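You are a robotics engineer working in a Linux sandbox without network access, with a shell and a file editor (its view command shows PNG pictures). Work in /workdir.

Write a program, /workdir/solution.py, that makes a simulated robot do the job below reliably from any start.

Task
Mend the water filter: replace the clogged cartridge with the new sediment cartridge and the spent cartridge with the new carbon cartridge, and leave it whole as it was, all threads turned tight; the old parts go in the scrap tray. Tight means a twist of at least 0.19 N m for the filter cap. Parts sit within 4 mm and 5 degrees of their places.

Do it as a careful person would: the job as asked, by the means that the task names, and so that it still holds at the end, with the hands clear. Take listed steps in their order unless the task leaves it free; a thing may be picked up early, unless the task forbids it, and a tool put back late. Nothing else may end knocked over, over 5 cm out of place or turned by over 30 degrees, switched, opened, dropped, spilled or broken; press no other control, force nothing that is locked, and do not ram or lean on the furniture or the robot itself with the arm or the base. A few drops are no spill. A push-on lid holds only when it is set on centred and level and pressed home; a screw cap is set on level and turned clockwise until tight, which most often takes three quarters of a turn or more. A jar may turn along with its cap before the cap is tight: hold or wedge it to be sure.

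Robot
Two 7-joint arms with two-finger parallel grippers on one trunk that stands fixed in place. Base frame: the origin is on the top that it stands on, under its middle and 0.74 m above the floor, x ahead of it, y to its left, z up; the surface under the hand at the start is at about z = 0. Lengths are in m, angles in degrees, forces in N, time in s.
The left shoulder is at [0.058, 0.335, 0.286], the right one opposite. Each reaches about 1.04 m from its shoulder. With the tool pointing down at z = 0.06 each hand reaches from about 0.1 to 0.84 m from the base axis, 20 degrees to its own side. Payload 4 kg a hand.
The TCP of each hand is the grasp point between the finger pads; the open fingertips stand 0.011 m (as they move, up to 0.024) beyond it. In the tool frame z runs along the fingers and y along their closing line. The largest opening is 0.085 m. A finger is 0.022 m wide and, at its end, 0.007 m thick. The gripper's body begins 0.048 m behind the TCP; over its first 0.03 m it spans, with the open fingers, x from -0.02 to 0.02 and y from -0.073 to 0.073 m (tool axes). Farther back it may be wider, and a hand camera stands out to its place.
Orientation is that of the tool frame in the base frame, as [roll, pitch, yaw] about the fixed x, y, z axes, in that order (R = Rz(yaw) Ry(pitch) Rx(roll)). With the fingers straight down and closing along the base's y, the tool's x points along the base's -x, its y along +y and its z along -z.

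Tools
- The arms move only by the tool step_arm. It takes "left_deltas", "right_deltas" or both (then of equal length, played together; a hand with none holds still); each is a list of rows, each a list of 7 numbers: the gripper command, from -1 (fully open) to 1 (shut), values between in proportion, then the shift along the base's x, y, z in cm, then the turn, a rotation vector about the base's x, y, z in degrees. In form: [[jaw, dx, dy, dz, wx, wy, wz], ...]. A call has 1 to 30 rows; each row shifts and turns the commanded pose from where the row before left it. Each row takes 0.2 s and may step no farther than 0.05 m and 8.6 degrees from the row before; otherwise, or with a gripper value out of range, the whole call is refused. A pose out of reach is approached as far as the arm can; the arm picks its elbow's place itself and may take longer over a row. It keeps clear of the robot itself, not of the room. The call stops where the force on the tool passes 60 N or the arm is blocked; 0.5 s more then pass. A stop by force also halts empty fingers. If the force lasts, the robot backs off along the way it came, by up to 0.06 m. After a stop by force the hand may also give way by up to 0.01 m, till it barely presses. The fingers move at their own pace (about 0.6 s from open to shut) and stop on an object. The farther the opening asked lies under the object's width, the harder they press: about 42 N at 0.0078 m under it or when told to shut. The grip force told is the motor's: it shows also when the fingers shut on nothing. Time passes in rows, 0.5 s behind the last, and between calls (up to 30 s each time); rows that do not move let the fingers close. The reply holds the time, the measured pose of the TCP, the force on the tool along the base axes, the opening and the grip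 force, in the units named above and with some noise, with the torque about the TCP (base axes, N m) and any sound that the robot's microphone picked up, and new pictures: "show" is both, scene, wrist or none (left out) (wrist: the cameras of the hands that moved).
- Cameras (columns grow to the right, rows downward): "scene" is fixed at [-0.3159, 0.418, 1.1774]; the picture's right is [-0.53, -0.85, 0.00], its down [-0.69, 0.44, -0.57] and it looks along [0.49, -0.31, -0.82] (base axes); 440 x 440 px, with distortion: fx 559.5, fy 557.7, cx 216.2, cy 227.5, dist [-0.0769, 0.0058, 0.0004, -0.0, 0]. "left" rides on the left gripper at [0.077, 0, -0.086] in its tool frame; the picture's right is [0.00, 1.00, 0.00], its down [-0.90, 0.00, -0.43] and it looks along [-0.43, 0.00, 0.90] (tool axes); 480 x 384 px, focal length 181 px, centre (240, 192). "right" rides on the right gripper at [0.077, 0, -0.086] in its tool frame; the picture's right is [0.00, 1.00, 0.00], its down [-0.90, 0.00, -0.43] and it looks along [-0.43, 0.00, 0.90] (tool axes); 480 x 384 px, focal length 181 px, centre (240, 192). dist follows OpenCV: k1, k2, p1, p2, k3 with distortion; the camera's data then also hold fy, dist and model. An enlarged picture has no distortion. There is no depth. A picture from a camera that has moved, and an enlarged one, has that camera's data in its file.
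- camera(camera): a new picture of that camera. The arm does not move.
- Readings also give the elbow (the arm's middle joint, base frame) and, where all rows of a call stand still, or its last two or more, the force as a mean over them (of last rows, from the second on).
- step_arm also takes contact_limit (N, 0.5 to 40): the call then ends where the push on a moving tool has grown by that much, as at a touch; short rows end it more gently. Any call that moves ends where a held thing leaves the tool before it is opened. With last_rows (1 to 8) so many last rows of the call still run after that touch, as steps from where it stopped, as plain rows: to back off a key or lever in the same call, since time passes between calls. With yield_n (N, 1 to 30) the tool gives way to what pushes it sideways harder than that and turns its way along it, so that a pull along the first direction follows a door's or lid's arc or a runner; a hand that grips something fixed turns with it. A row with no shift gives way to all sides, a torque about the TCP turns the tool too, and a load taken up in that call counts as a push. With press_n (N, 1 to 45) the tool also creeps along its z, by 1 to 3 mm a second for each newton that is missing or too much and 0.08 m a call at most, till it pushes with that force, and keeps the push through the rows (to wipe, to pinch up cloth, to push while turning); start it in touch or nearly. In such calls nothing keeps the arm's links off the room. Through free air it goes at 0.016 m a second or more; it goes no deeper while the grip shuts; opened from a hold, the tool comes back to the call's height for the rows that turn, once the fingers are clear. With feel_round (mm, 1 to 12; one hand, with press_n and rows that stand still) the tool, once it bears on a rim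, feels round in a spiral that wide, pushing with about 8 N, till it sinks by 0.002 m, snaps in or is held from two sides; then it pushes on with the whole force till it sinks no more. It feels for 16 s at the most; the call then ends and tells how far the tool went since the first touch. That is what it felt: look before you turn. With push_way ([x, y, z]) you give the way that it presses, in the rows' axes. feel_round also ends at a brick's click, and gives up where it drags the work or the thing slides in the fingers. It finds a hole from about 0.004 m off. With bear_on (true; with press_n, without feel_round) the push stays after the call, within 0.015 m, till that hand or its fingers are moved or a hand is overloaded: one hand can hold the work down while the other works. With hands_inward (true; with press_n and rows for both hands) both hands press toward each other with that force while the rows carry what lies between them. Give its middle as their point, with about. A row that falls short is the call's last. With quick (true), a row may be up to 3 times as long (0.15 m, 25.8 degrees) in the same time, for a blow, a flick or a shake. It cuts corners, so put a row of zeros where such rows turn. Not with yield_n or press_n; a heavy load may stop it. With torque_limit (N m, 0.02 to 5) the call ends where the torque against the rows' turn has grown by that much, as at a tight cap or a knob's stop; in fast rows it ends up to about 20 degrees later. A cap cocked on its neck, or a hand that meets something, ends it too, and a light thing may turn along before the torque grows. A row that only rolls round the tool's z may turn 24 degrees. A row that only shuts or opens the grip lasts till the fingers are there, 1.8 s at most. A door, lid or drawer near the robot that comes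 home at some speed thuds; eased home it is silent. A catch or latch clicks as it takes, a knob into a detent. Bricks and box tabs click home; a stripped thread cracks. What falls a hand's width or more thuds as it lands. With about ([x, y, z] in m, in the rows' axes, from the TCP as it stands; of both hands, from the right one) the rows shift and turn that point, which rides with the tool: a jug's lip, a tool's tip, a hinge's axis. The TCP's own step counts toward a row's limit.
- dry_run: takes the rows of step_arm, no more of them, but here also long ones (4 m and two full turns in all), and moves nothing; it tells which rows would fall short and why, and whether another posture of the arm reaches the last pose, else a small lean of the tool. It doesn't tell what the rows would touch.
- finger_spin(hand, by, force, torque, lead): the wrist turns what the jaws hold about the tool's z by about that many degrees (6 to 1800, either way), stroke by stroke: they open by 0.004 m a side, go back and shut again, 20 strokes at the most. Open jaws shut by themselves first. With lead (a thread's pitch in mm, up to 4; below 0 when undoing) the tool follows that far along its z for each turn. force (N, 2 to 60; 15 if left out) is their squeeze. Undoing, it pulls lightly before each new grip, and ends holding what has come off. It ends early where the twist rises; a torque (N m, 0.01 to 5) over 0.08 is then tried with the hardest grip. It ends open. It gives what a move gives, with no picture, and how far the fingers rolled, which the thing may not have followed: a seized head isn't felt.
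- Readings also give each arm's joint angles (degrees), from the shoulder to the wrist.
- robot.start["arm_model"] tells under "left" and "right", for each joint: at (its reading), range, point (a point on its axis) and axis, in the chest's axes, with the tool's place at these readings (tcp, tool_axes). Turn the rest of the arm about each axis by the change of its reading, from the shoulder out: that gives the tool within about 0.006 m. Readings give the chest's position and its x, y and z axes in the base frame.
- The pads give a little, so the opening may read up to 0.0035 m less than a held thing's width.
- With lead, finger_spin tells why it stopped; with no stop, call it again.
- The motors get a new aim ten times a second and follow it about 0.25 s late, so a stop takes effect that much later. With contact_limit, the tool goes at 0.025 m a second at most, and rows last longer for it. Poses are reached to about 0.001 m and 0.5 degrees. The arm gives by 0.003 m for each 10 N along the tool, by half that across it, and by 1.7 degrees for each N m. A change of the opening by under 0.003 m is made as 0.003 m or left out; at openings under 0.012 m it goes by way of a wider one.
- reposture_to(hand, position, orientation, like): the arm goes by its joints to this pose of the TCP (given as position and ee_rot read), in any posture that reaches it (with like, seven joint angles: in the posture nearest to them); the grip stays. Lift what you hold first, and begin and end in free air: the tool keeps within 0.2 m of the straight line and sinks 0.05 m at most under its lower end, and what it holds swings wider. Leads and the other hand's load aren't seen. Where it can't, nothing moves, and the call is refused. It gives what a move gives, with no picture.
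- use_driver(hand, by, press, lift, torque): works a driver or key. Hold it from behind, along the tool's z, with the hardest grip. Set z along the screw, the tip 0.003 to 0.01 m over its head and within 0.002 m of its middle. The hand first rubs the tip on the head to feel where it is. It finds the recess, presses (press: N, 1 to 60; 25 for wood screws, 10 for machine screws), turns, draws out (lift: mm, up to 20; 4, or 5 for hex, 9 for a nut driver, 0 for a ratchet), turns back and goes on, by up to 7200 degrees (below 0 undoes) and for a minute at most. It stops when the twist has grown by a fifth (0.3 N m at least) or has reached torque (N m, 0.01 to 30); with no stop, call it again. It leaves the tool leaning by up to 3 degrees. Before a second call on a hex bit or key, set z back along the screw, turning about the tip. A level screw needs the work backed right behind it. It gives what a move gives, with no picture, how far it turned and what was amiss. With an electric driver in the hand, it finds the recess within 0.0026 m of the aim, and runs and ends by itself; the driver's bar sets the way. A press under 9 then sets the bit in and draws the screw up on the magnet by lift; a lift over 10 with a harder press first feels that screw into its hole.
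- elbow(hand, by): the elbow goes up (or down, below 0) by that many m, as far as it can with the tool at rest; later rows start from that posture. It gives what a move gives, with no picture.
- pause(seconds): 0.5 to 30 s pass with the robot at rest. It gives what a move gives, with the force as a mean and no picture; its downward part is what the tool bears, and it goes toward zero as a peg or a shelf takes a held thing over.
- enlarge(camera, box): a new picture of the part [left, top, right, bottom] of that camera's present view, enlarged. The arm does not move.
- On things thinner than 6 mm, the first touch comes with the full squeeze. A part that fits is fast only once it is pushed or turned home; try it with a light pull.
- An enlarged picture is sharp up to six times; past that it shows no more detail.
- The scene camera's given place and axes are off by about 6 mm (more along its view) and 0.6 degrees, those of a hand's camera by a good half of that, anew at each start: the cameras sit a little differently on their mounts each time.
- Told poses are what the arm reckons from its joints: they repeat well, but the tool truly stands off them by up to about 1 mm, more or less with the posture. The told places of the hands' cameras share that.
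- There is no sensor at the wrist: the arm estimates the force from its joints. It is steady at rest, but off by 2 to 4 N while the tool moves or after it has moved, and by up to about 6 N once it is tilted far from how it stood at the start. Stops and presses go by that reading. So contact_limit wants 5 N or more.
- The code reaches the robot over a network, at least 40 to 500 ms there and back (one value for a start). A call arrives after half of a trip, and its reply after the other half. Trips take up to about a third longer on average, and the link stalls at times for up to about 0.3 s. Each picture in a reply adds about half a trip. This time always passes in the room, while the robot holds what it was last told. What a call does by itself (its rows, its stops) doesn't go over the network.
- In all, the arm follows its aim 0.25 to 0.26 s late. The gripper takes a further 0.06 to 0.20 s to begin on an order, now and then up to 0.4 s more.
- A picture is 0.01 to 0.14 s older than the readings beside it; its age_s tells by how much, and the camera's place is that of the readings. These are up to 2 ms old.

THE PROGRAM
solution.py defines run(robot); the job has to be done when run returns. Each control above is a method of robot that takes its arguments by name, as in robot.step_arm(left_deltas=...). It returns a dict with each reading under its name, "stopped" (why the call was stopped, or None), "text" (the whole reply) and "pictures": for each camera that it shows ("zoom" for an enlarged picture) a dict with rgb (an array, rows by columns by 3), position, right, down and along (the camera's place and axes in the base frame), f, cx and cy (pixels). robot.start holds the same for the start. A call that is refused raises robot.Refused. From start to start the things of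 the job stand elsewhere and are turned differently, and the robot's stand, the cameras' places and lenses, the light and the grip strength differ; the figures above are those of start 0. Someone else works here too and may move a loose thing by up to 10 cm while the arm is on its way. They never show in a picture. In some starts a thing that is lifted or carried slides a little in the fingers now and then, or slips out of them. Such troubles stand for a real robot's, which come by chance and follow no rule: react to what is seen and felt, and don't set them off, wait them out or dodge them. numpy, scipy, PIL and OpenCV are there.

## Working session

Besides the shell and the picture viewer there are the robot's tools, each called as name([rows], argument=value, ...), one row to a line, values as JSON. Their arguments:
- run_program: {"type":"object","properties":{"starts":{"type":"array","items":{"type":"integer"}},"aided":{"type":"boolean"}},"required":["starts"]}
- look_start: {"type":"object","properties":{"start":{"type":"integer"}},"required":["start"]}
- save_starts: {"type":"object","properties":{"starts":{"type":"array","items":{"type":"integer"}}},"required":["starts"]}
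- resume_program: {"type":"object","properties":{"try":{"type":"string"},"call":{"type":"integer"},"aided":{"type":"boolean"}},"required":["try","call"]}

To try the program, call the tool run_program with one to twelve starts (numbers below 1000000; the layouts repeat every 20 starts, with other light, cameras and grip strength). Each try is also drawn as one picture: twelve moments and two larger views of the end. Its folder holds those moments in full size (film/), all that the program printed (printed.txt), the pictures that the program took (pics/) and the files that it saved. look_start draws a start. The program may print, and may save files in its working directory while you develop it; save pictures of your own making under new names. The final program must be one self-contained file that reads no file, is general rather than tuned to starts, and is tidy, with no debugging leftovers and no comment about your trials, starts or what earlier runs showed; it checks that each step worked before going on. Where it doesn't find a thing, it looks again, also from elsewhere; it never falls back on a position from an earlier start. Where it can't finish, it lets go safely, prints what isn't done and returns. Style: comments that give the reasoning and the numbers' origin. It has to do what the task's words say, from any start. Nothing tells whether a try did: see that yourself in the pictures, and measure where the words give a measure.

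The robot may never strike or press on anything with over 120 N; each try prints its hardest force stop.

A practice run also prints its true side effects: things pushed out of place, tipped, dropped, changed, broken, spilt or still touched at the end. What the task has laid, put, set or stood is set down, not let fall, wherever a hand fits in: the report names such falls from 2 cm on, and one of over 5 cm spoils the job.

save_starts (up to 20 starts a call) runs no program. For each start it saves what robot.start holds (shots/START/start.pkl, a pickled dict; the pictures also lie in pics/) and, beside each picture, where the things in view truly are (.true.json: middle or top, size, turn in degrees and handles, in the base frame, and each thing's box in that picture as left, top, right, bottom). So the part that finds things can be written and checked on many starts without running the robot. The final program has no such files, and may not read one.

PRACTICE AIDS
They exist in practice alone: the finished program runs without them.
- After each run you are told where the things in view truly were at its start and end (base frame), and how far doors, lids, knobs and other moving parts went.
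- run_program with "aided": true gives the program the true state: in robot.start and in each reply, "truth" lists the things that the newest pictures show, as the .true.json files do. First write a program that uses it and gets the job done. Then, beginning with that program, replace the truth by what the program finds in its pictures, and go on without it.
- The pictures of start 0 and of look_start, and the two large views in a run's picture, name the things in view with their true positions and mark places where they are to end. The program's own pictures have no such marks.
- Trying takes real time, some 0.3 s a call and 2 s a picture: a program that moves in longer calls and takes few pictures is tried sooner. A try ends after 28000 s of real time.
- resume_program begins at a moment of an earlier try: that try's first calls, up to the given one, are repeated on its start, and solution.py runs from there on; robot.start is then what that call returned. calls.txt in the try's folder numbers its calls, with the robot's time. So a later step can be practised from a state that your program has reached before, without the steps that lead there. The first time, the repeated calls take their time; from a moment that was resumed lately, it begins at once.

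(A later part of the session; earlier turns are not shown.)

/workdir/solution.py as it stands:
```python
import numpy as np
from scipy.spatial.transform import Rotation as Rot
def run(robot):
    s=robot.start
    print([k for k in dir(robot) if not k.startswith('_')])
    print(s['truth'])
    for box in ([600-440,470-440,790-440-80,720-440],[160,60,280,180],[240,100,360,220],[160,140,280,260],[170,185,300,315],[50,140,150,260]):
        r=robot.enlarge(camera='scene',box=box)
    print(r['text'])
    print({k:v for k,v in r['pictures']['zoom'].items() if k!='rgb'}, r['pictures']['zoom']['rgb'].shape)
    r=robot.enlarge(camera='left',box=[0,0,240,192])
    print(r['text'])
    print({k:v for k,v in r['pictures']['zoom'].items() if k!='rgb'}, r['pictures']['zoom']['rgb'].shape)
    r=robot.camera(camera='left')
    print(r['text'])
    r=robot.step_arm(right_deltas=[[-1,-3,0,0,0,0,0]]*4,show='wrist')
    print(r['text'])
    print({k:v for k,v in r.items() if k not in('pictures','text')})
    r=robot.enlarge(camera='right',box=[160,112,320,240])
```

run_program(starts=[16], aided=true)

```text
start 16: the program ran to its end; ended at 3 s after 10 calls; force stops 0; side effects: none; picture: runs/002_start16/film.png
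truly, at the start (base frame, m): sediment cartridge middle [0.31, 0.449, 0.063], turned 129.0 degrees; carbon cartridge middle [0.273, 0.315, 0.063], turned -23.0 degrees; filter cap middle [0.305, 0.108, 0.146], turned -90.0 degrees; filter cap middle [0.305, -0.008, 0.146], turned -90.0 degrees; clogged cartridge middle [0.305, 0.108, 0.101], turned -90.0 degrees; spent cartridge middle [0.305, -0.008, 0.101], turned -90.0 degrees; scrap tray top [0.295, -0.24, 0.004], turned -90.0 degrees; water filter middle [0.333, 0.059, 0.068], turned -90.0 degrees; leaflet middle [0.563, 0.116, 0.133], turned -97.0 degrees; scrap tray middle [0.295, -0.24, 0.018], turned -90.0 degrees
truly, at the end (base frame, m): sediment cartridge middle [0.31, 0.449, 0.063], turned 129.0 degrees; carbon cartridge middle [0.273, 0.315, 0.063], turned -23.0 degrees; filter cap middle [0.305, 0.108, 0.146], turned -90.0 degrees; filter cap middle [0.305, -0.008, 0.146], turned -90.0 degrees; clogged cartridge middle [0.305, 0.108, 0.101], turned -90.0 degrees; spent cartridge middle [0.305, -0.008, 0.101], turned -90.0 degrees; scrap tray top [0.295, -0.24, 0.004], turned -90.0 degrees; water filter middle [0.333, 0.059, 0.068], turned -90.0 degrees; scrap tray middle [0.295, -0.24, 0.018], turned -90.0 degrees; leaflet middle [0.563, 0.116, 0.133], turned -97.0 degrees
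0.2
right_joint angles: [57.2, 10.1, -2.4, 91.1, 0.6, 78.6, 120.2]
right_elbow: [0.1049, -0.2709, 0.7]
right joints allow a turn about the tool's z of: [300.0, -60.0]
chest position: [0.0, 0.0, 0.2857]
chest axes: [[1.0, 0.0, 0.0], [0.0, 1.0, 0.0], [0.0, 0.0, 1.0]]
{'stopped': None, 'time_s': 2.4, 'left_position': [0.225, 0.6278, 0.4081], 'left_ee_rot': [179.9, 0.0, 180.0], 'left_wrist_force': [-0.2, 0.3, 0.1], 'left_ft_torque': [-0.07, -0.02, 0.01], 'left_opening': 0.0851, 'left_grasp_force': 0.1, 'left_joint angles': [-79.3, 4.3, -19.8, 83.8, 1.5, 92.1, -120.4], 'left_elbow': [0.06, 0.3601, 0.706], 'right_position': [0.2559, -0.0007, 0.3295], 'right_ee_rot': [179.9, 0.3, -180.0], 'right_wrist_force': [-0.3, 1.4, -0.5], 'right_ft_torque': [-0.13, 0.1, 0.14], 'right_opening': 0.0851, 'right_grasp_force': 0.2, 'right_joint angles': [57.2, 10.1, -2.4, 91.1, 0.6, 78.6, 120.2], 'right_elbow': [0.1049, -0.2709, 0.7], "right joints allow a turn about the tool's z of": [300.0, -60.0], 'chest position': [0.0, 0.0, 0.2857], 'chest axes': [[1.0, 0.0, 0.0], [0.0, 1.0, 0.0], [0.0, 0.0, 1.0]], 'truth': [{'name': 'sediment cartridge', 'centre': [0.31, 0.449, 0.063], 'size': [0.039, 0.039, 0.125], 'yaw': 129.0, 'tilt': 0, 'foot_top_z': [0.0, 0.125]}, {'name': 'carbon cartridge', 'centre': [0.273, 0.315, 0.063], 'size': [0.039, 0.039, 0.125], 'yaw': -23.0, 'tilt': 0, 'foot_top_z': [0.0, 0.125]}, {'name': 'filter cap', 'centre': [0.305, 0.108, 0.146], 'size': [0.058, 0.058, 0.046], 'yaw': -90.0, 'tilt': 0, 'foot_top_z': [0.123, 0.169]}, {'name': 'filter cap', 'centre': [0.305, -0.008, 0.146], 'size': [0.058, 0.058, 0.046], 'yaw': -90.0, 'tilt': 0, 'foot_top_z': [0.123, 0.169]}, {'name': 'clogged cartridge', 'centre': [0.305, 0.108, 0.101], 'size': [0.039, 0.039, 0.125], 'yaw': -90.0, 'tilt':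 0, 'foot_top_z': [0.038, 0.163]}, {'name': 'spent cartridge', 'centre': [0.305, -0.008, 0.101], 'size': [0.039, 0.039, 0.125], 'yaw': -90.0, 'tilt': 0, 'foot_top_z': [0.038, 0.163]}, {'name': 'scrap tray', 'top': [0.295, -0.24, 0.004], 'size': [0.194, 0.184], 'yaw': -90.0}, {'name': 'water filter', 'centre': [0.333, 0.059, 0.068], 'size': [0.248, 0.167, 0.135], 'yaw': -90.0, 'tilt': 0, 'foot_top_z': [0.0, 0.135]}, {'name': 'scrap tray', 'centre': [0.295, -0.24, 0.018], 'size': [0.2, 0.19, 0.035], 'yaw': -90.0, 'tilt': 0, 'foot_top_z': [0.0, 0.035]}, {'name': 'leaflet', 'centre': [0.563, 0.116, 0.133], 'size': [0.42, 0.193, 0.265], 'yaw': -97.0, 'tilt': 0, 'foot_top_z': [0.0, 0.265]}]}
```

```bash
cd /workdir; ls -R runs/002_start16; cat runs/002_start16/printed.txt | cut -c1-600; cat runs/002_start16/calls.txt
python3 -c "
import cv2,numpy as np,glob
fs=sorted(glob.glob('runs/002_start16/pics/*zoom*.png'))
print(fs)
ims=[cv2.resize(cv2.imread(f),(560,560)) for f in fs[:6]]
cv2.imwrite('/tmp/a.png',np.vstack([np.hstack(ims[:3]),np.hstack(ims[3:])]))
"
```

```text
runs/002_start16:
calls.txt
film
film.png
pics
printed.txt
solution.py

runs/002_start16/film:
00_0s.png
01_0s.png
02_0s.png
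03_0s.png
04_0s.png
05_0s.png
06_3s.png
07_3s.png
08_3s.png
09_3s.png
10_3s.png
11_3s.png

runs/002_start16/pics:
000_left.json
000_left.png
000_right.json
000_right.png
000_scene.json
000_scene.png
001_zoom.json
001_zoom.png
002_zoom.json
002_zoom.png
003_zoom.json
003_zoom.png
004_zoom.json
004_zoom.png
005_zoom.json
005_zoom.png
006_zoom.json
006_zoom.png
007_zoom.json
007_zoom.png
008_left.json
008_left.png
009_right.json
009_right.png
010_zoom.json
010_zoom.png
['Refused', 'start']
[{'name': 'sediment cartridge', 'centre': [0.31, 0.449, 0.063], 'size': [0.039, 0.039, 0.125], 'yaw': 129.0, 'tilt': 0, 'foot_top_z': [0.0, 0.125]}, {'name': 'carbon cartridge', 'centre': [0.273, 0.315, 0.063], 'size': [0.039, 0.039, 0.125], 'yaw': -23.0, 'tilt': 0, 'foot_top_z': [0.0, 0.125]}, {'name': 'filter cap', 'centre': [0.305, 0.108, 0.146], 'size': [0.058, 0.058, 0.046], 'yaw': -90.0, 'tilt': 0, 'foot_top_z': [0.123, 0.169]}, {'name': 'filter cap', 'centre': [0.305, -0.008, 0.146], 'size': [0.058, 0.058, 0.046], 'yaw': -90.0, 'tilt': 0, 'foot_top_z': [0.123, 0.169]}, {'name': 'clogged
3.63 times; it has an f, cx and cy of its own
{'position': array([-0.3307, -0.3215,  0.8434]), 'right': array([ 0.5397, -0.8418,  0.    ]), 'down': array([-0.5822, -0.3732, -0.7223]), 'along': array([ 0.6081,  0.3899, -0.6915]), 'f': 2028.5, 'cx': 644.0, 'cy': 321.1, 'age_s': 0.133} (440, 440, 3)
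2.00 times; it has an f, cx and cy of its own
{'position': array([0.1485, 0.628 , 0.494 ]), 'right': array([8.e-04, 1.e+00, 2.e-03]), 'down': array([ 0.9024, -0.0016,  0.4309]), 'along': array([ 0.4309,  0.0015, -0.9024]), 'f': 362.6, 'cx': 480.0, 'cy': 384.0, 'age_s': 0.13} (384, 480, 3)
taken
time_s: 2.4
left_position: [0.225, 0.6278, 0.4081]
left_ee_rot: [179.9, 0.0, 180.0]
left_wrist_force: [-0.2, 0.3, 0.1]
left_ft_torque: [-0.07, -0.02, 0.01]
left_opening: 0.0851
left_grasp_force: 0.1
left_joint angles: [-79.3, 4.3, -19.8, 83.8, 1.5, 92.1, -120.4]
left_elbow: [0.06, 0.3601, 0.706]
right_position: [0.2559, -0.0007, 0.3295]
right_ee_rot: [179.9, 0.3, -180.0]
right_wrist_force: [-0.3, 1.4, -0.5]
right_ft_torque: [-0.13, 0.1, 0.14]
right_opening: 0.0851
right_grasp_force: 0.2
right_joint angles: [57.2, 10.1, -2.4, 91.1, 0.6, 78.6, 120.2]
right_elbow: [0.1049, -0.2709, 0.7]
right joints allow a turn about the tool's z of: [300.0, -60.0]
chest position: [0.0, 0.0, 0.2857]
chest axes: [[1.0, 0.0, 0.0], [0.0, 1.0, 0.0], [0.0, 0.0, 1.0]]
{'stopped': None, 'time_s': 2.4, 'left_position': [0.225, 0.6278, 0.4081], 'left_ee_rot': [179.9, 0.0, 180.0], 'left_wrist_force': [-0.2, 0.3, 0.1], 'left_ft_torque': [-0.07, -0.02, 0.01], 'left_opening': 0.0851, 'left_grasp_force': 0.1, 'left_joint angles': [-79.3, 4.3, -19.8, 83.8, 1.5, 92.1, -120.4], 'left_elbow': [0.06, 0.3601, 0.706], 'right_position': [0.2559, -0.0007, 0.3295], 'right_ee_rot': [179.9, 0.3, -180.0], 'right_wrist_force': [-0.3, 1.4, -0.5], 'right_ft_torque': [-0.13, 0.1, 0.14], 'right_opening': 0.0851, 'right_grasp_force': 0.2, 'right_joint angles': [57.2, 10.1, -2.4, 91.1
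1 0.1 s enlarge
2 0.2 s enlarge
3 0.3 s enlarge
4 0.4 s enlarge
5 0.5 s enlarge
6 0.7 s enlarge
7 0.8 s enlarge
8 1.0 s camera
9 2.4 s step_arm
10 2.5 s enlarge
['runs/002_start16/pics/001_zoom.png', 'runs/002_start16/pics/002_zoom.png', 'runs/002_start16/pics/003_zoom.png', 'runs/002_start16/pics/004_zoom.png', 'runs/002_start16/pics/005_zoom.png', 'runs/002_start16/pics/006_zoom.png', 'runs/002_start16/pics/007_zoom.png', 'runs/002_start16/pics/010_zoom.png']
```

View /tmp/a.png

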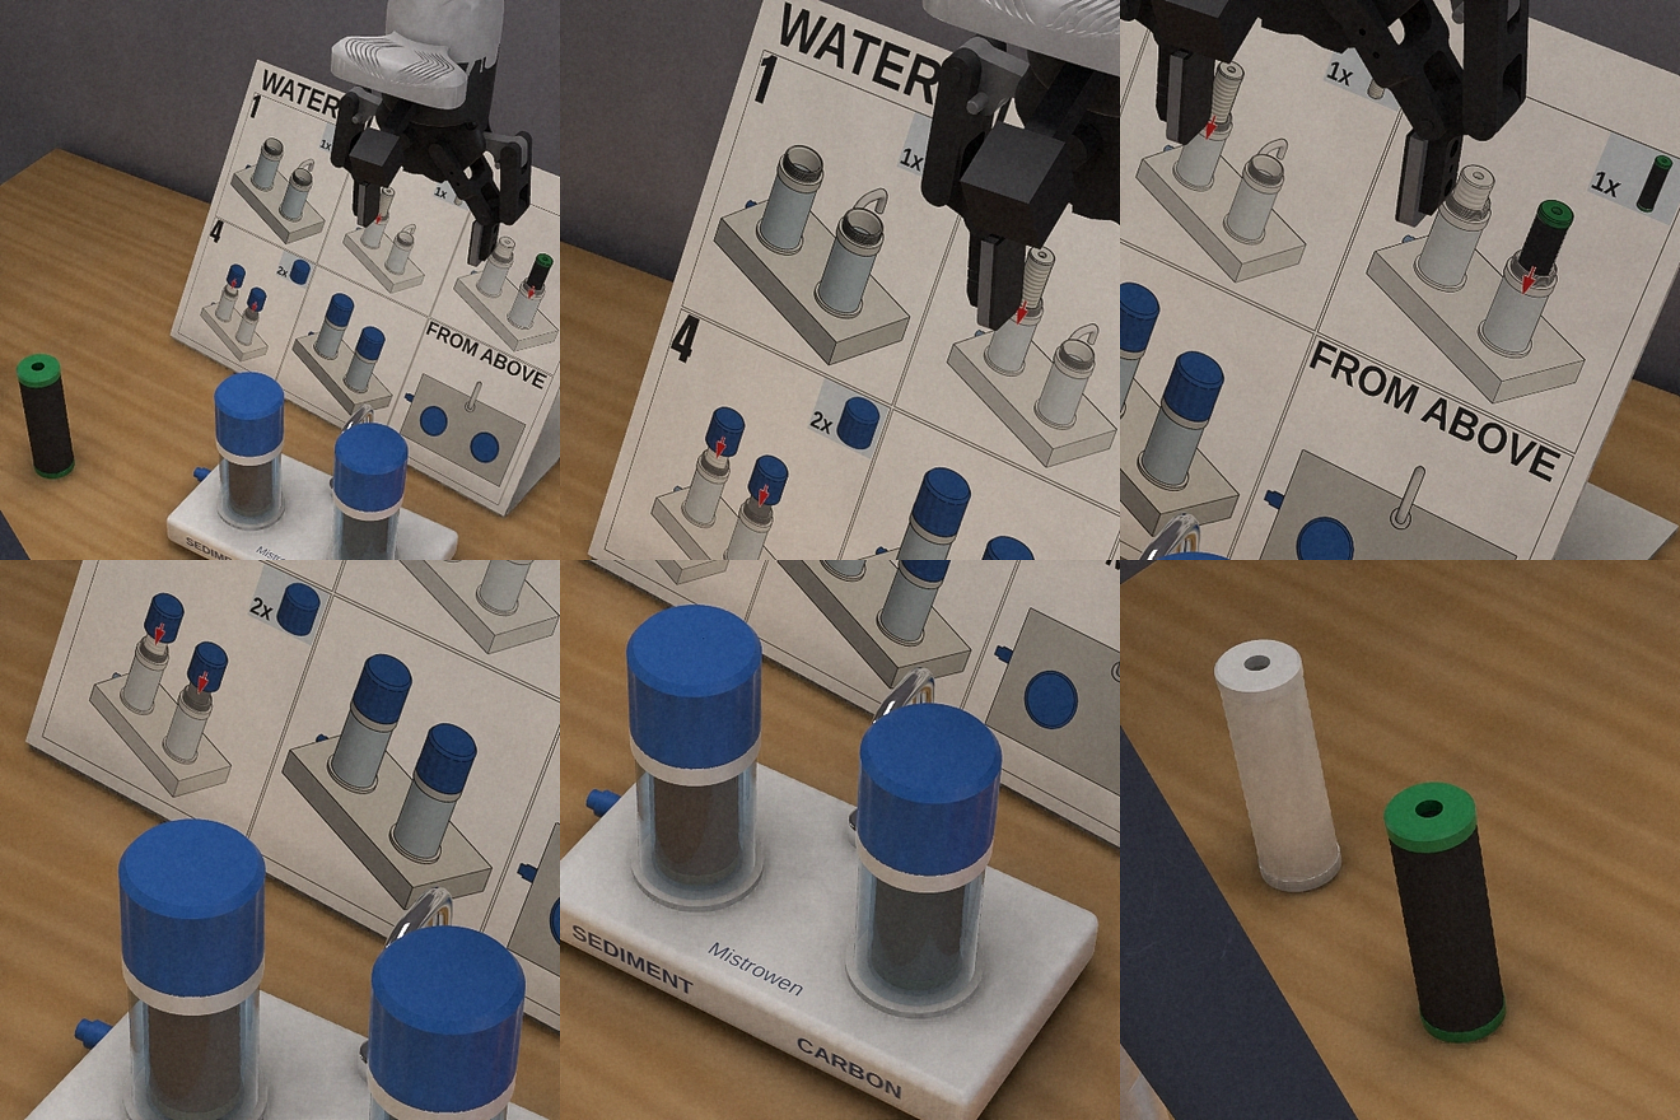

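```bash
mkdir -p /workdir/dev; cd /workdir; cat > dev/lib0.py <<'E'
import numpy as np
from scipy.spatial.transform import Rotation as Rot
np.set_printoptions(precision=4,suppress=True,linewidth=160)
def down(yaw):
    return Rot.from_euler('xyz',[180,0,180+yaw],degrees=True)
class Arm:
    def __init__(s,robot,side,st):
        s.robot=robot;s.side=side;s.st=st;s.jaw=-1
    @property
    def p(s): return np.array(s.st['r'][s.side+'_position'])
    @property
    def R(s): return Rot.from_euler('xyz',s.st['r'][s.side+'_ee_rot'],degrees=True)
    def show(s,tag=''):
        r=s.st['r'];k=s.side
        head=r['text'].split('time_s')[0].strip().replace('\n',' | ')
        print(tag,'t',r['time_s'],r[k+'_position'],r[k+'_ee_rot'],'F',r[k+'_wrist_force'],'T',r[k+'_ft_torque'],'op',r[k+'_opening'],r[k+'_grasp_force'],'j7',r[k+'_joint angles'][6],'stop',r['stopped'],head)
    def rows(s,rows,**kw):
        r=s.robot.step_arm(**{s.side+'_deltas':[[float(v) for v in x] for x in rows]},**kw); s.st['r']=r; return r
    def call(s,name,**kw):
        r=getattr(s.robot,name)(hand=s.side,**kw); s.st['r']=r; return r
    def move(s,p=None,R=None,jaw=None,step=0.04,tag='',**kw):
        if jaw is not None: s.jaw=jaw
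        d=np.zeros(3) if p is None else np.array(p)-s.p
        w=np.zeros(3) if R is None else (R*s.R.inv()).as_rotvec(degrees=True)
        n=int(max(1,np.ceil(np.linalg.norm(d)/step),np.ceil(np.linalg.norm(w)/8)))
        rows=[[s.jaw,*(d*100/n),*(w/n)]]*n
        while rows:
            r=s.rows(rows[:30],**kw); rows=rows[30:]
            if r['stopped']: break
        s.show(tag)
        return r
def things(r,name): return [t for t in r['truth'] if t['name']==name and 'centre' in t]
E
cat > dev/e1.py <<'E'
def run(robot):
    st={'r':robot.start}
    L=Arm(robot,'left',st);R=Arm(robot,'right',st)
    caps=sorted([np.array(t['centre']) for t in things(robot.start,'filter cap')],key=lambda c:c[1])
    c=caps[0]
    R.move([c[0],c[1],0.25],down(0),show='wrist',tag='above')
    R.move([c[0],c[1],0.25],down(0),tag='again')
    R.move(tag='zero')
    R.move(tag='zero')
    R.move([c[0],c[1],0.20],down(0),show='wrist',tag='low')
    robot.enlarge(camera='right',box=[140,112,340,272])
    R.move([c[0],c[1],0.158],down(0),show='wrist',tag='at')
    R.move(jaw=0.0,show='both',tag='shut')
    r=R.call('finger_spin',by=-720,force=30,lead=-3);R.show('spin')
    print(r['text'])
    robot.camera(camera='right')
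    robot.camera(camera='scene')
    print(things(robot.camera(camera='scene'),'filter cap'))
E
cat dev/lib0.py dev/e1.py > solution.py
```

```text
(no output)
```

run_program(starts=[16], aided=true)

```text
start 16: the program ran to its end; ended at 71 s after 12 calls; force stops 0; side effects: none; picture: runs/003_start16/film.png
truly, at the start (base frame, m): sediment cartridge middle [0.31, 0.449, 0.063], turned 129.0 degrees; carbon cartridge middle [0.273, 0.315, 0.063], turned -23.0 degrees; filter cap middle [0.305, 0.108, 0.146], turned -90.0 degrees; filter cap middle [0.305, -0.008, 0.146], turned -90.0 degrees; clogged cartridge middle [0.305, 0.108, 0.101], turned -90.0 degrees; spent cartridge middle [0.305, -0.008, 0.101], turned -90.0 degrees; scrap tray top [0.295, -0.24, 0.004], turned -90.0 degrees; water filter middle [0.333, 0.059, 0.068], turned -90.0 degrees; leaflet middle [0.563, 0.116, 0.133], turned -97.0 degrees; scrap tray middle [0.295, -0.24, 0.018], turned -90.0 degrees
truly, at the end (base frame, m): sediment cartridge middle [0.31, 0.449, 0.063], turned 129.0 degrees; carbon cartridge middle [0.273, 0.315, 0.063], turned -23.0 degrees; filter cap middle [0.305, 0.108, 0.146], turned -90.0 degrees; filter cap middle [0.305, -0.008, 0.152], turned -180.0 degrees; clogged cartridge middle [0.305, 0.108, 0.101], turned -90.0 degrees; spent cartridge middle [0.305, -0.008, 0.101], turned -90.0 degrees; scrap tray top [0.295, -0.24, 0.004], turned -90.0 degrees; water filter middle [0.333, 0.059, 0.068], turned -90.0 degrees; scrap tray middle [0.295, -0.24, 0.018], turned -90.0 degrees; leaflet middle [0.563, 0.116, 0.133], turned -97.0 degrees
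above t 1.9 [0.3057, -0.0077, 0.2499] [179.9, 0.1, -180.0] F [-1.8, 0.3, 1.0] T [0.13, -0.27, -0.08] op 0.0851 0.0 j7 127.5 stop None 
again t 2.7 [0.305, -0.0083, 0.2508] [179.9, 0.1, -180.0] F [-1.4, 0.7, 0.5] T [-0.03, -0.21, -0.06] op 0.0851 0.0 j7 127.5 stop None 
zero t 3.5 [0.305, -0.0082, 0.2508] [179.9, 0.1, -180.0] F [-1.4, 0.7, 0.5] T [-0.02, -0.2, -0.08] op 0.0851 0.0 j7 127.5 stop None 
zero t 4.3 [0.3051, -0.0082, 0.2508] [179.9, 0.1, -180.0] F [-1.5, 0.8, 0.5] T [-0.04, -0.22, -0.07] op 0.0851 0.1 j7 127.5 stop None 
low t 5.3 [0.305, -0.0079, 0.1998] [-179.8, -0.3, -180.0] F [-1.5, 0.5, -0.6] T [-0.01, -0.28, -0.14] op 0.0851 0.1 j7 127.4 stop None 
at t 6.4 [0.3048, -0.0086, 0.1575] [179.9, 0.1, -180.0] F [0.2, 0.9, 1.7] T [-0.13, 0.2, 0.22] op 0.0851 0.2 j7 128.1 stop None 
shut t 7.6 [0.3053, -0.0083, 0.158] [179.9, 0.1, -180.0] F [-0.9, 0.6, 1.7] T [-0.13, 0.16, 0.16] op 0.058 29.6 j7 128.1 stop None 
spin t 70.9 [0.3048, -0.0085, 0.164] [179.9, 0.0, -89.9] F [-1.4, 0.3, 0.2] T [0.01, -0.07, 0.27] op 0.072 0.1 j7 172.0 stop None 
time_s: 70.9
left_position: [0.225, 0.6278, 0.4081]
left_ee_rot: [179.9, 0.1, 180.0]
left_wrist_force: [-0.3, 0.3, -0.1]
left_mean force: [-0.31, 0.24, -0.01]
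left_ft_torque: [-0.03, -0.04, 0.01]
left_opening: 0.0851
left_grasp_force: 0.2
left_joint angles: [-79.2, 4.3, -19.8, 83.8, 1.4, 92.0, -120.4]
left_elbow: [0.06, 0.3601, 0.706]
right_position: [0.3048, -0.0085, 0.164]
right_ee_rot: [179.9, 0.0, -89.9]
right_wrist_force: [-1.4, 0.3, 0.2]
right_mean force: [-1.38, 0.28, 0.23]
right_ft_torque: [0.01, -0.07, 0.27]
right_opening: 0.072
right_grasp_force: 0.1
right_joint angles: [8.3, 45.0, -73.8, 105.3, 47.1, 67.9, 172.0]
right_elbow: [0.352, -0.2979, 0.5881]
chest position: [0.0, 0.0, 0.2857]
chest axes: [[1.0, 0.0, 0.0], [0.0, 1.0, 0.0], [0.0, 0.0, 1.0]]
fingers rolled: -630.0
strokes: 5
[{'name': 'filter cap', 'centre': [0.305, 0.108, 0.146], 'size': [0.058, 0.058, 0.046], 'yaw': -90.0, 'tilt': 0, 'foot_top_z': [0.123, 0.169]}, {'name': 'filter cap', 'centre': [0.305, -0.008, 0.152], 'size': [0.058, 0.058, 0.046], 'yaw': -180.0, 'tilt': 0, 'foot_top_z': [0.129, 0.175]}]
```

```bash
cd /workdir; cat > dev/mont.py <<'E'
import sys,cv2,numpy as np,glob
def mont(fs,cols=3,w=480,out='/tmp/a.png',label=True):
    ims=[]
    for f in fs:
        im=cv2.imread(f) if isinstance(f,str) else f.copy()
        h=int(w*0.8); s=min(w/im.shape[1],h/im.shape[0]); im=cv2.resize(im,None,fx=s,fy=s,interpolation=cv2.INTER_AREA if s<1 else cv2.INTER_CUBIC)
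        c=np.zeros((h,w,3),np.uint8); c[:im.shape[0],:im.shape[1]]=im[:h,:w]
        if label and isinstance(f,str): cv2.putText(c,'/'.join(x for x in f.split('/') if x not in('runs','pics'))[-34:],(2,12),0,0.42,(0,255,255),1)
        ims.append(c)
    while len(ims)%cols: ims.append(ims[0]*0)
    cv2.imwrite(out,np.vstack([np.hstack(ims[i:i+cols]) for i in range(0,len(ims),cols)]))
if __name__=='__main__':
    mont(sys.argv[3:],int(sys.argv[1]),int(sys.argv[2]))
E
ls runs/003_start16/pics/*.png; python3 dev/mont.py 3 480 runs/003_start16/pics/00[1-9]*right.png runs/003_start16/pics/*zoom.png
```

```text
runs/003_start16/pics/000_left.png
runs/003_start16/pics/000_right.png
runs/003_start16/pics/000_scene.png
runs/003_start16/pics/001_right.png
runs/003_start16/pics/005_right.png
runs/003_start16/pics/007_zoom.png
runs/003_start16/pics/008_right.png
runs/003_start16/pics/009_right.png
runs/003_start16/pics/009_scene.png
runs/003_start16/pics/012_right.png
runs/003_start16/pics/013_scene.png
runs/003_start16/pics/014_scene.png
```

View /tmp/a.png

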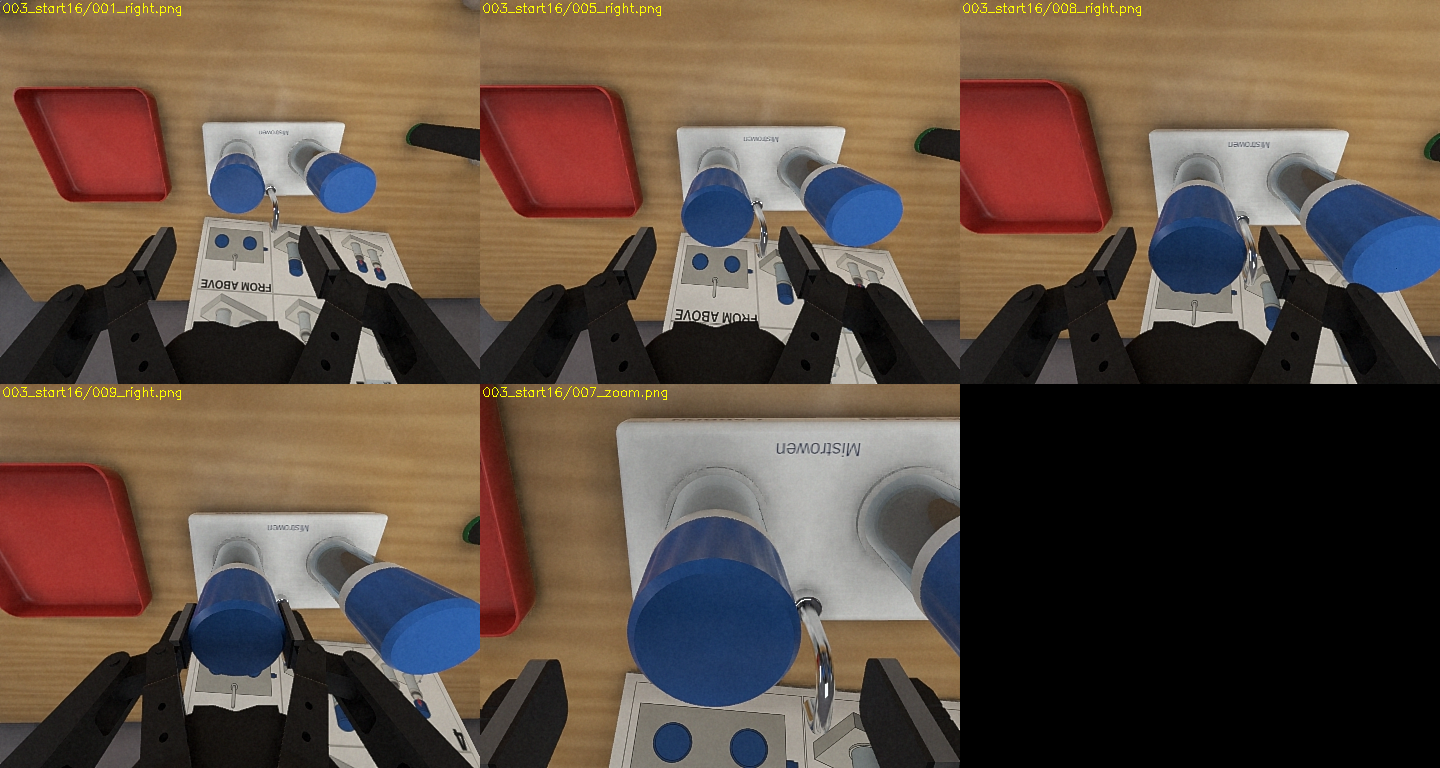

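```bash
cd /workdir; cat > dev/e2.py <<'E'
def run(robot):
    st={'r':robot.start}
    L=Arm(robot,'left',st);R=Arm(robot,'right',st)
    caps=sorted([np.array(t['centre']) for t in things(robot.start,'filter cap')],key=lambda c:c[1])
    c=caps[0]
    def cap(tag):
        t=min(things(robot.camera(camera='right'),'filter cap'),key=lambda t:t['centre'][1]); print('   cap',tag,t['centre'],t['yaw'],t['tilt'])
    R.move([c[0],c[1],0.22],down(0),tag='above')
    R.rows([[-1,0,0,0,0,0,-20]]*13);R.show('wound')
    z=0.156
    for k in range(3):
        R.move([c[0],c[1],z],down(-260),jaw=-0.8,tag='at')
        R.move(jaw=1,tag='shut')
        for i in range(6):
            R.rows([[1,0,0,0.4*15/360,0,0,15]]*3+[[1,0,0,0,0,0,0]]*2);R.show(f'turn {k*270+45*(i+1)}')
        cap(k)
        z=R.p[2]
        if k<2:
            R.move(jaw=-0.8)
            R.rows([[-0.8,0,0,0,0,0,-270/12]]*12)
    R.rows([[1,0,0,0.1,0,0,0]]*4);R.show('pull')
    R.rows([[1,0,0,0.1,0,0,0]]*4,show='both');R.show('pull')
    cap('end')
E
cat dev/lib0.py dev/e2.py > solution.py
```

```text
(no output)
```

run_program(starts=[16], aided=true)

```text
start 16: the program ran to its end; ended at 60 s after 36 calls; force stops 0; side effects: filter cap b is still touched; picture: runs/004_start16/film.png
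truly, at the start (base frame, m): sediment cartridge middle [0.31, 0.449, 0.063], turned 129.0 degrees; carbon cartridge middle [0.273, 0.315, 0.063], turned -23.0 degrees; filter cap middle [0.305, 0.108, 0.146], turned -90.0 degrees; filter cap middle [0.305, -0.008, 0.146], turned -90.0 degrees; clogged cartridge middle [0.305, 0.108, 0.101], turned -90.0 degrees; spent cartridge middle [0.305, -0.008, 0.101], turned -90.0 degrees; scrap tray top [0.295, -0.24, 0.004], turned -90.0 degrees; water filter middle [0.333, 0.059, 0.068], turned -90.0 degrees; leaflet middle [0.563, 0.116, 0.133], turned -97.0 degrees; scrap tray middle [0.295, -0.24, 0.018], turned -90.0 degrees
truly, at the end (base frame, m): sediment cartridge middle [0.31, 0.449, 0.063], turned 129.0 degrees; carbon cartridge middle [0.273, 0.315, 0.063], turned -23.0 degrees; filter cap middle [0.305, 0.106, 0.147], turned -90.0 degrees; filter cap middle [0.306, -0.01, 0.154], turned -1.0 degrees; clogged cartridge middle [0.305, 0.106, 0.101], turned -90.0 degrees; spent cartridge middle [0.306, -0.01, 0.101], turned -90.0 degrees; scrap tray top [0.295, -0.24, 0.004], turned -90.0 degrees; water filter middle [0.334, 0.057, 0.068], turned -90.0 degrees; scrap tray middle [0.295, -0.24, 0.018], turned -90.0 degrees; leaflet middle [0.563, 0.116, 0.133], turned -97.0 degrees
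0.8] T [-0.05, -0.23, 0.1] op 0.0568 29.5 j7 -77.6 stop None 
turn 315 t 30.4 [0.3047, -0.008, 0.159] [179.8, -0.1, -35.1] F [-1.9, 1.1, 0.3] T [-0.31, -0.23, 0.09] op 0.0568 29.3 j7 -54.6 stop None 
turn 360 t 31.9 [0.3047, -0.008, 0.1594] [179.8, -0.2, 10.1] F [-0.8, 0.6, -3.6] T [0.0, -0.1, 0.2] op 0.0568 29.8 j7 -30.6 stop None 
turn 405 t 33.5 [0.3047, -0.0081, 0.1597] [179.8, -0.1, 55.1] F [-1.9, 0.4, -3.4] T [0.2, -0.34, 0.09] op 0.0568 29.5 j7 -3.5 stop None 
turn 450 t 35.1 [0.3049, -0.0081, 0.1602] [179.8, -0.1, 99.9] F [-0.3, 1.0, -4.1] T [-0.31, 0.11, 0.35] op 0.0568 29.5 j7 21.2 stop None 
turn 495 t 36.7 [0.3053, -0.008, 0.1605] [179.8, -0.1, 145.2] F [1.3, 3.0, -6.2] T [-0.31, 0.16, 0.16] op 0.0568 30.0 j7 56.9 stop None 
turn 540 t 38.4 [0.3054, -0.0079, 0.1609] [179.8, 0.0, -169.8] F [2.4, 3.2, -8.7] T [-0.17, -0.05, 0.05] op 0.0568 29.8 j7 92.6 stop None 
   cap 1 [0.305, -0.008, 0.151] 89.0 0
 t 40.6 [0.3051, -0.008, 0.1597] [179.8, -0.1, -169.8] F [0.2, 0.3, 1.3] T [-0.11, -0.16, 0.01] op 0.0773 0.1 j7 92.5 stop None 
at t 45.5 [0.3052, -0.0083, 0.1608] [179.9, -0.1, -79.8] F [-1.8, 1.1, 1.5] T [-0.19, -0.17, 0.05] op 0.0773 0.0 j7 -79.1 stop None 
shut t 47.2 [0.3049, -0.0086, 0.1605] [179.7, 0.2, -79.7] F [-3.7, -0.7, 2.3] T [-0.19, -0.18, 0.03] op 0.0568 30.0 j7 -78.8 stop None 
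turn 585 t 48.7 [0.3051, -0.0084, 0.1609] [179.8, 0.0, -34.9] F [-1.9, 1.8, 0.9] T [-0.43, 0.06, 0.08] op 0.0568 29.9 j7 -56.1 stop None 
turn 630 t 50.3 [0.3051, -0.0081, 0.1613] [179.8, 0.0, 10.1] F [-2.0, 4.0, -2.2] T [-0.14, -0.18, 0.01] op 0.0568 29.9 j7 -31.7 stop None 
turn 675 t 51.9 [0.3049, -0.0079, 0.1618] [179.8, 0.0, 55.1] F [-2.3, 2.6, -2.1] T [-0.13, 0.01, 0.21] op 0.0568 29.8 j7 -4.7 stop None 
turn 720 t 53.5 [0.3047, -0.0078, 0.1622] [179.8, 0.0, 100.3] F [-1.9, 2.7, -3.4] T [-0.17, 0.12, 0.18] op 0.0568 30.0 j7 21.1 stop None 
turn 765 t 55.1 [0.3047, -0.008, 0.1627] [179.7, 0.0, 145.3] F [-3.6, 2.4, -4.2] T [-0.05, -0.23, 0.06] op 0.0568 29.8 j7 57.0 stop None 
turn 810 t 56.7 [0.3048, -0.0081, 0.1631] [179.7, 0.0, -169.7] F [-2.7, 3.8, -4.1] T [-0.21, 0.1, 0.02] op 0.0568 29.4 j7 92.4 stop None 
   cap 2 [0.305, -0.008, 0.153] -1.0 0
pull t 58.2 [0.3048, -0.0081, 0.1632] [179.7, 0.0, -169.7] F [-2.0, 6.0, -13.7] T [-0.15, 0.04, 0.01] op 0.0568 29.3 j7 92.5 stop None 
pull t 59.6 [0.3056, -0.01, 0.1639] [180.0, -0.1, -169.7] F [0.0, 4.2, -19.9] T [-0.2, -0.05, 0.12] op 0.0568 29.8 j7 92.7 stop None 
   cap end [0.306, -0.01, 0.154] -1.0 0
```

```bash
cd /workdir; head -16 runs/004_start16/printed.txt | cut -c1-170; cat > dev/e3.py <<'E'
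def run(robot):
    st={'r':robot.start}
    L=Arm(robot,'left',st);R=Arm(robot,'right',st)
    caps=sorted([np.array(t['centre']) for t in things(robot.start,'filter cap')],key=lambda c:c[1])
    c=caps[0]
    def cap(tag):
        t=min(things(robot.camera(camera='right'),'filter cap'),key=lambda t:t['centre'][1]); print('   cap',tag,t['centre'],t['yaw'],t['tilt'])
    R.move([c[0],c[1],0.22],down(0),tag='above')
    R.rows([[-1,0,0,0,0,0,-20]]*13)
    z=0.156
    for k in range(6):
        R.move([c[0],c[1],z],down(-260),jaw=-0.8,tag='at')
        R.rows([[1,0,0,0,0,0,0]]);R.jaw=1
        R.rows([[1,0,0,0.32*15/360,0,0,15]]*18+[[1,0,0,0,0,0,0]]*2);R.show(f'turn {k*270+270}')
        cap(k)
        z=R.p[2]
        f0=st['r']['right_wrist_force'][2]
        R.rows([[1,0,0,0.1,0,0,0]]*2+[[1,0,0,0,0,0,0]]*2);R.show('pull')
        if st['r']['right_wrist_force'][2]-f0>-3 and k>2: break
        R.rows([[1,0,0,-0.1,0,0,0]]*2)
        R.rows([[-0.8,0,0,0,0,0,0]])
        R.rows([[-0.8,0,0,0,0,0,-270/12]]*12)
    R.move(R.p+[0,0,0.05],step=0.005,contact_limit=8,show='both',tag='lift')
    cap('end')
    robot.enlarge(camera='right',box=[140,112,340,272])
    robot.enlarge(camera='scene',box=[200,160,320,280])
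E
cat dev/lib0.py dev/e3.py > solution.py
```

```text
above t 2.1 [0.3052, -0.0071, 0.2201] [179.9, 0.1, -180.0] F [-1.1, -0.3, 0.9] T [0.21, -0.05, -0.05] op 0.0851 0.0 j7 127.3 stop None 
wound t 7.2 [0.3043, -0.008, 0.22] [-180.0, -0.2, -79.7] F [0.4, 0.7, 0.4] T [-0.1, 0.14, 0.11] op 0.0851 0.0 j7 -77.3 stop None 
at t 8.2 [0.305, -0.0082, 0.1559] [179.9, -0.2, -80.3] F [-0.9, 0.0, 0.4] T [0.21, -0.03, 0.04] op 0.0773 0.0 j7 -73.9 stop None 
shut t 9.8 [0.3047, -0.0084, 0.156] [179.8, 0.3, -80.2] F [-0.8, 0.2, 0.1] T [0.09, -0.11, 0.16] op 0.0571 29.9 j7 -73.5 stop None 
turn 45 t 11.4 [0.3049, -0.0082, 0.1564] [179.8, -0.1, -35.2] F [-1.1, 1.3, 2.0] T [-0.52, -0.16, 0.14] op 0.0571 29.2 j7 -49.1 stop None 
turn 90 t 13.0 [0.3052, -0.008, 0.1568] [179.8, 0.0, 9.8] F [-1.7, 2.7, -1.7] T [-0.64, -0.32, 0.01] op 0.0571 29.5 j7 -25.9 stop None 
turn 135 t 14.6 [0.3051, -0.0078, 0.1573] [179.8, 0.0, 54.9] F [-0.4, 1.1, -1.8] T [-0.07, 0.03, 0.06] op 0.0571 29.8 j7 0.4 stop None 
turn 180 t 16.2 [0.3049, -0.0077, 0.1578] [179.9, 0.0, 99.8] F [-2.4, -0.1, -4.6] T [-0.07, -0.26, 0.32] op 0.0571 29.2 j7 25.8 stop None 
turn 225 t 17.8 [0.3047, -0.0078, 0.1582] [179.9, 0.0, 144.7] F [-0.9, -0.8, -2.8] T [0.13, -0.13, 0.25] op 0.0571 29.4 j7 61.8 stop None 
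turn 270 t 19.4 [0.3045, -0.008, 0.1588] [179.9, 0.1, -170.0] F [-0.3, 1.0, -3.6] T [-0.07, 0.02, 0.27] op 0.0571 29.4 j7 97.4 stop None 
   cap 0 [0.305, -0.008, 0.149] 180.0 0
 t 20.7 [0.3048, -0.0081, 0.1598] [179.9, 0.1, -170.5] F [-0.3, 0.6, -1.0] T [-0.09, 0.03, 0.15] op 0.0773 0.1 j7 97.0 stop None 
at t 26.4 [0.3046, -0.0081, 0.1582] [179.8, 0.0, -79.9] F [-0.9, 0.8, 0.4] T [-0.07, -0.22, 0.11] op 0.0773 0.0 j7 -77.6 stop None 
shut t 28.0 [0.3047, -0.008, 0.1585] [179.9, 0.0, -79.9] F [-0.5, 0.8, 0.8] T [-0.05, -0.23, 0.1] op 0.0568 29.5 j7 -77.6 stop None 
turn 315 t 30.4 [0.3047, -0.008, 0.159] [179.8, -0.1, -35.1] F [-1.9, 1.1, 0.3] T [-0.31, -0.23, 0.09] op 0.0568 29.3 j7 -54.6 stop None 
turn 360 t 31.9 [0.3047, -0.008, 0.1594] [179.8, -0.2, 10.1] F [-0.8, 0.6, -3.6] T [0.0, -0.1, 0.2] op 0.0568 29.8 j7 -30.6 stop None 
```

run_program(starts=[16], aided=true)

```text
start 16: the program ran to its end; ended at 80 s after 43 calls; force stops 0; side effects: filter cap b is still touched; picture: runs/005_start16/film.png
truly, at the start (base frame, m): sediment cartridge middle [0.31, 0.449, 0.063], turned 129.0 degrees; carbon cartridge middle [0.273, 0.315, 0.063], turned -23.0 degrees; filter cap middle [0.305, 0.108, 0.146], turned -90.0 degrees; filter cap middle [0.305, -0.008, 0.146], turned -90.0 degrees; clogged cartridge middle [0.305, 0.108, 0.101], turned -90.0 degrees; spent cartridge middle [0.305, -0.008, 0.101], turned -90.0 degrees; scrap tray top [0.295, -0.24, 0.004], turned -90.0 degrees; water filter middle [0.333, 0.059, 0.068], turned -90.0 degrees; leaflet middle [0.563, 0.116, 0.133], turned -97.0 degrees; scrap tray middle [0.295, -0.24, 0.018], turned -90.0 degrees
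truly, at the end (base frame, m): sediment cartridge middle [0.31, 0.449, 0.063], turned 129.0 degrees; carbon cartridge middle [0.273, 0.315, 0.063], turned -23.0 degrees; filter cap middle [0.305, 0.108, 0.146], turned -90.0 degrees; filter cap middle [0.305, -0.008, 0.209], turned 180.0 degrees; clogged cartridge middle [0.305, 0.108, 0.101], turned -90.0 degrees; spent cartridge middle [0.305, -0.008, 0.101], turned -90.0 degrees; scrap tray top [0.295, -0.24, 0.004], turned -90.0 degrees; water filter middle [0.333, 0.059, 0.068], turned -90.0 degrees; leaflet middle [0.563, 0.116, 0.133], turned -97.0 degrees; scrap tray middle [0.295, -0.24, 0.018], turned -90.0 degrees
, -180.0] F [-0.6, 0.1, 0.9] T [0.16, 0.06, -0.05] op 0.0851 0.0 j7 127.3 stop None 
at t 7.6 [0.3035, -0.0073, 0.1562] [179.6, 0.1, -79.6] F [-0.2, 0.1, 0.2] T [-0.06, 0.0, 0.09] op 0.0773 0.0 j7 -73.3 stop None 
turn 270 t 14.0 [0.3057, -0.0078, 0.1591] [179.8, 0.3, -169.2] F [2.5, -1.1, -0.7] T [-0.22, -0.06, 0.0] op 0.0568 29.5 j7 106.8 stop None 
   cap 0 [0.305, -0.008, 0.149] -180.0 0
pull t 15.5 [0.3057, -0.0078, 0.1591] [179.7, 0.4, -169.3] F [2.9, -0.2, -5.6] T [-0.13, -0.09, -0.03] op 0.0571 30.0 j7 106.8 stop None 
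at t 24.0 [0.305, -0.008, 0.1585] [179.9, -0.2, -80.0] F [-1.0, 0.5, 0.8] T [-0.05, -0.1, 0.19] op 0.0773 0.1 j7 -74.9 stop None 
turn 540 t 30.4 [0.3054, -0.0079, 0.1608] [179.8, -0.2, -169.8] F [-2.3, 0.8, -0.3] T [0.07, -0.27, 0.15] op 0.0571 30.1 j7 105.5 stop None 
   cap 1 [0.305, -0.008, 0.151] 90.0 0
pull t 31.9 [0.3054, -0.0079, 0.1608] [179.9, -0.2, -169.9] F [-1.5, 1.6, -6.5] T [0.05, -0.29, 0.13] op 0.0571 30.4 j7 105.4 stop None 
at t 39.2 [0.305, -0.008, 0.1607] [179.8, -0.1, -79.9] F [-0.7, 0.9, 0.1] T [-0.1, -0.11, 0.12] op 0.0773 0.1 j7 -73.3 stop None 
turn 810 t 45.6 [0.3051, -0.0078, 0.1634] [179.8, 0.0, -169.9] F [0.6, 1.9, 2.0] T [-0.04, -0.05, 0.05] op 0.0571 29.8 j7 103.3 stop None 
   cap 2 [0.305, -0.008, 0.153] 0.0 0
pull t 47.1 [0.3051, -0.0078, 0.1634] [179.8, 0.0, -169.9] F [1.3, 3.1, -2.7] T [-0.02, -0.09, 0.04] op 0.0571 29.9 j7 103.3 stop None 
at t 54.2 [0.3048, -0.0078, 0.1629] [-179.9, 0.1, -79.9] F [-1.6, 1.4, 0.5] T [-0.34, -0.14, 0.16] op 0.0773 0.0 j7 -73.4 stop None 
turn 1080 t 60.4 [0.3054, -0.0079, 0.1659] [179.7, -0.1, -169.8] F [0.8, 3.1, 3.1] T [-0.44, 0.01, 0.02] op 0.0571 29.8 j7 103.5 stop None 
   cap 3 [0.305, -0.008, 0.155] -90.0 0
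pull t 61.9 [0.3054, -0.0079, 0.1659] [179.7, -0.1, -169.9] F [1.4, 4.3, -1.5] T [-0.41, -0.04, 0.03] op 0.0571 29.4 j7 103.5 stop None 
at t 68.8 [0.3048, -0.0085, 0.1662] [179.7, -0.2, -80.0] F [-0.5, 0.9, -0.3] T [-0.16, -0.12, 0.08] op 0.0773 0.1 j7 -75.7 stop None 
turn 1350 t 75.2 [0.3049, -0.0081, 0.1673] [179.9, 0.2, -169.5] F [-0.7, 0.2, 0.3] T [0.19, -0.02, 0.11] op 0.0568 29.5 j7 101.1 stop None 
   cap 4 [0.305, -0.008, 0.157] 180.0 1
pull t 76.7 [0.3049, -0.0081, 0.1699] [179.9, 0.2, -169.5] F [-0.7, 0.2, -0.9] T [0.06, -0.08, 0.14] op 0.0568 29.3 j7 101.3 stop None 
lift t 79.3 [0.305, -0.0081, 0.2191] [179.9, 0.3, -169.5] F [-1.1, 1.2, -1.4] T [-0.1, -0.04, 0.16] op 0.0568 29.9 j7 105.2 stop None 
   cap end [0.305, -0.008, 0.209] 180.0 1
```

```bash
cd /workdir; python3 dev/mont.py 2 700 $(ls runs/005_start16/pics/*zoom.png)
```

```text
(no output)
```

View /tmp/a.png

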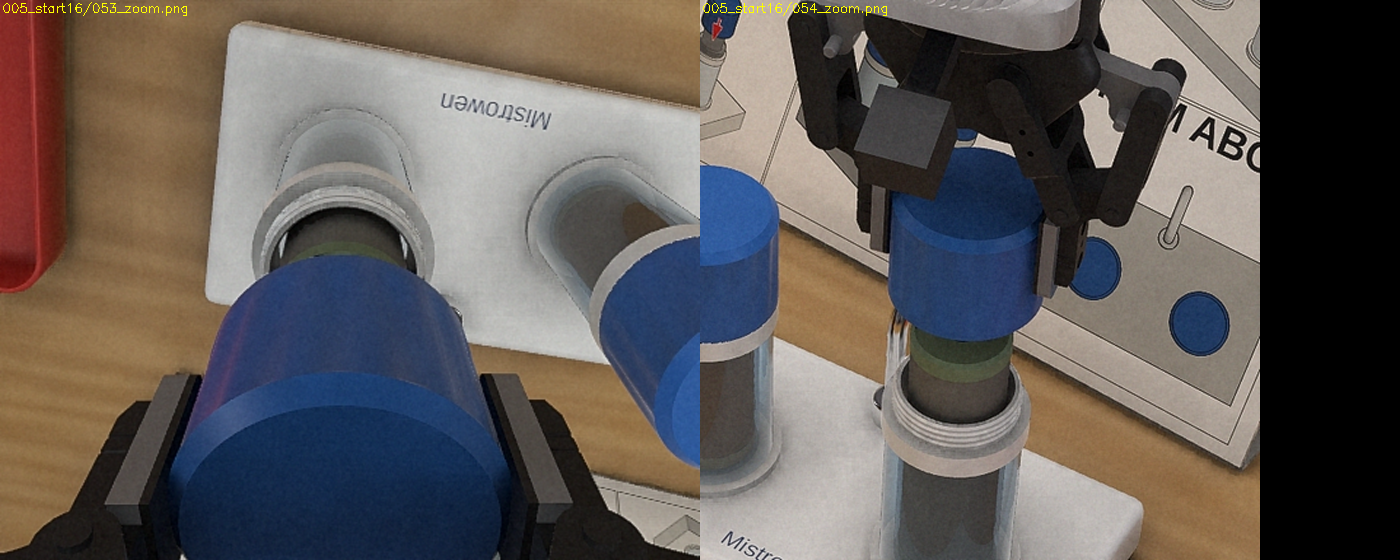

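```bash
cd /workdir; tail -8 runs/005_start16/calls.txt; cat > dev/e4.py <<'E'
def run(robot):
    st={'r':robot.start}
    L=Arm(robot,'left',st);R=Arm(robot,'right',st);R.jaw=1
    c=np.array([0.305,-0.008])
    def cap(tag):
        r=robot.camera(camera='right')
        t=min(things(r,'filter cap'),key=lambda t:t['centre'][1]); f=things(r,'water filter')[0]; print('   cap',tag,t['centre'],t['yaw'],t['tilt'],f['centre'],f['yaw'])
    r=robot.dry_run(right_deltas=[[1,0,0,10,0,0,0],[1,0,80,0,0,0,0],[1,0,0,0,0,0,90]]);print(r['text'],{k:v for k,v in r.items() if k not in('text','truth')})
    r=robot.dry_run(right_deltas=[[1,0,0,10,0,0,0]]);print(r['text'],{k:v for k,v in r.items() if k not in('text','truth')})
    R.move([c[0],c[1],0.18],down(10),tag='above')
    R.move([c[0],c[1],0.155],step=0.002,contact_limit=6,tag='touch')
    cap('set')
    for k in range(6):
        r=R.rows([[1,0,0,0,0,0,-10]]*27,press_n=5,torque_limit=0.25);R.show(f'turn {k}')
        cap(k)
        if r['stopped']: break
        z=R.p[2]
        R.rows([[-0.8,0,0,0,0,0,0]])
        R.rows([[-0.8,0,0,0,0,0,270/12]]*12)
        R.move([c[0],c[1],z],down(10),jaw=-0.8)
        R.rows([[1,0,0,0,0,0,0]]);R.jaw=1
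    print(r['text'].split('time_s')[0], [k for k in r if 'left' not in k])
    for i in range(10):
        R.rows([[1,0,0,0,0,0,-1]]*2+[[1,0,0,0,0,0,0]]*2);R.show('more');cap(i)
E
cat dev/lib0.py dev/e4.py > solution.py
```

```text
36 70.5 s step_arm
37 75.2 s step_arm
38 75.3 s camera
39 76.7 s step_arm
40 79.3 s step_arm
41 79.4 s camera
42 79.5 s enlarge
43 79.7 s enlarge
```

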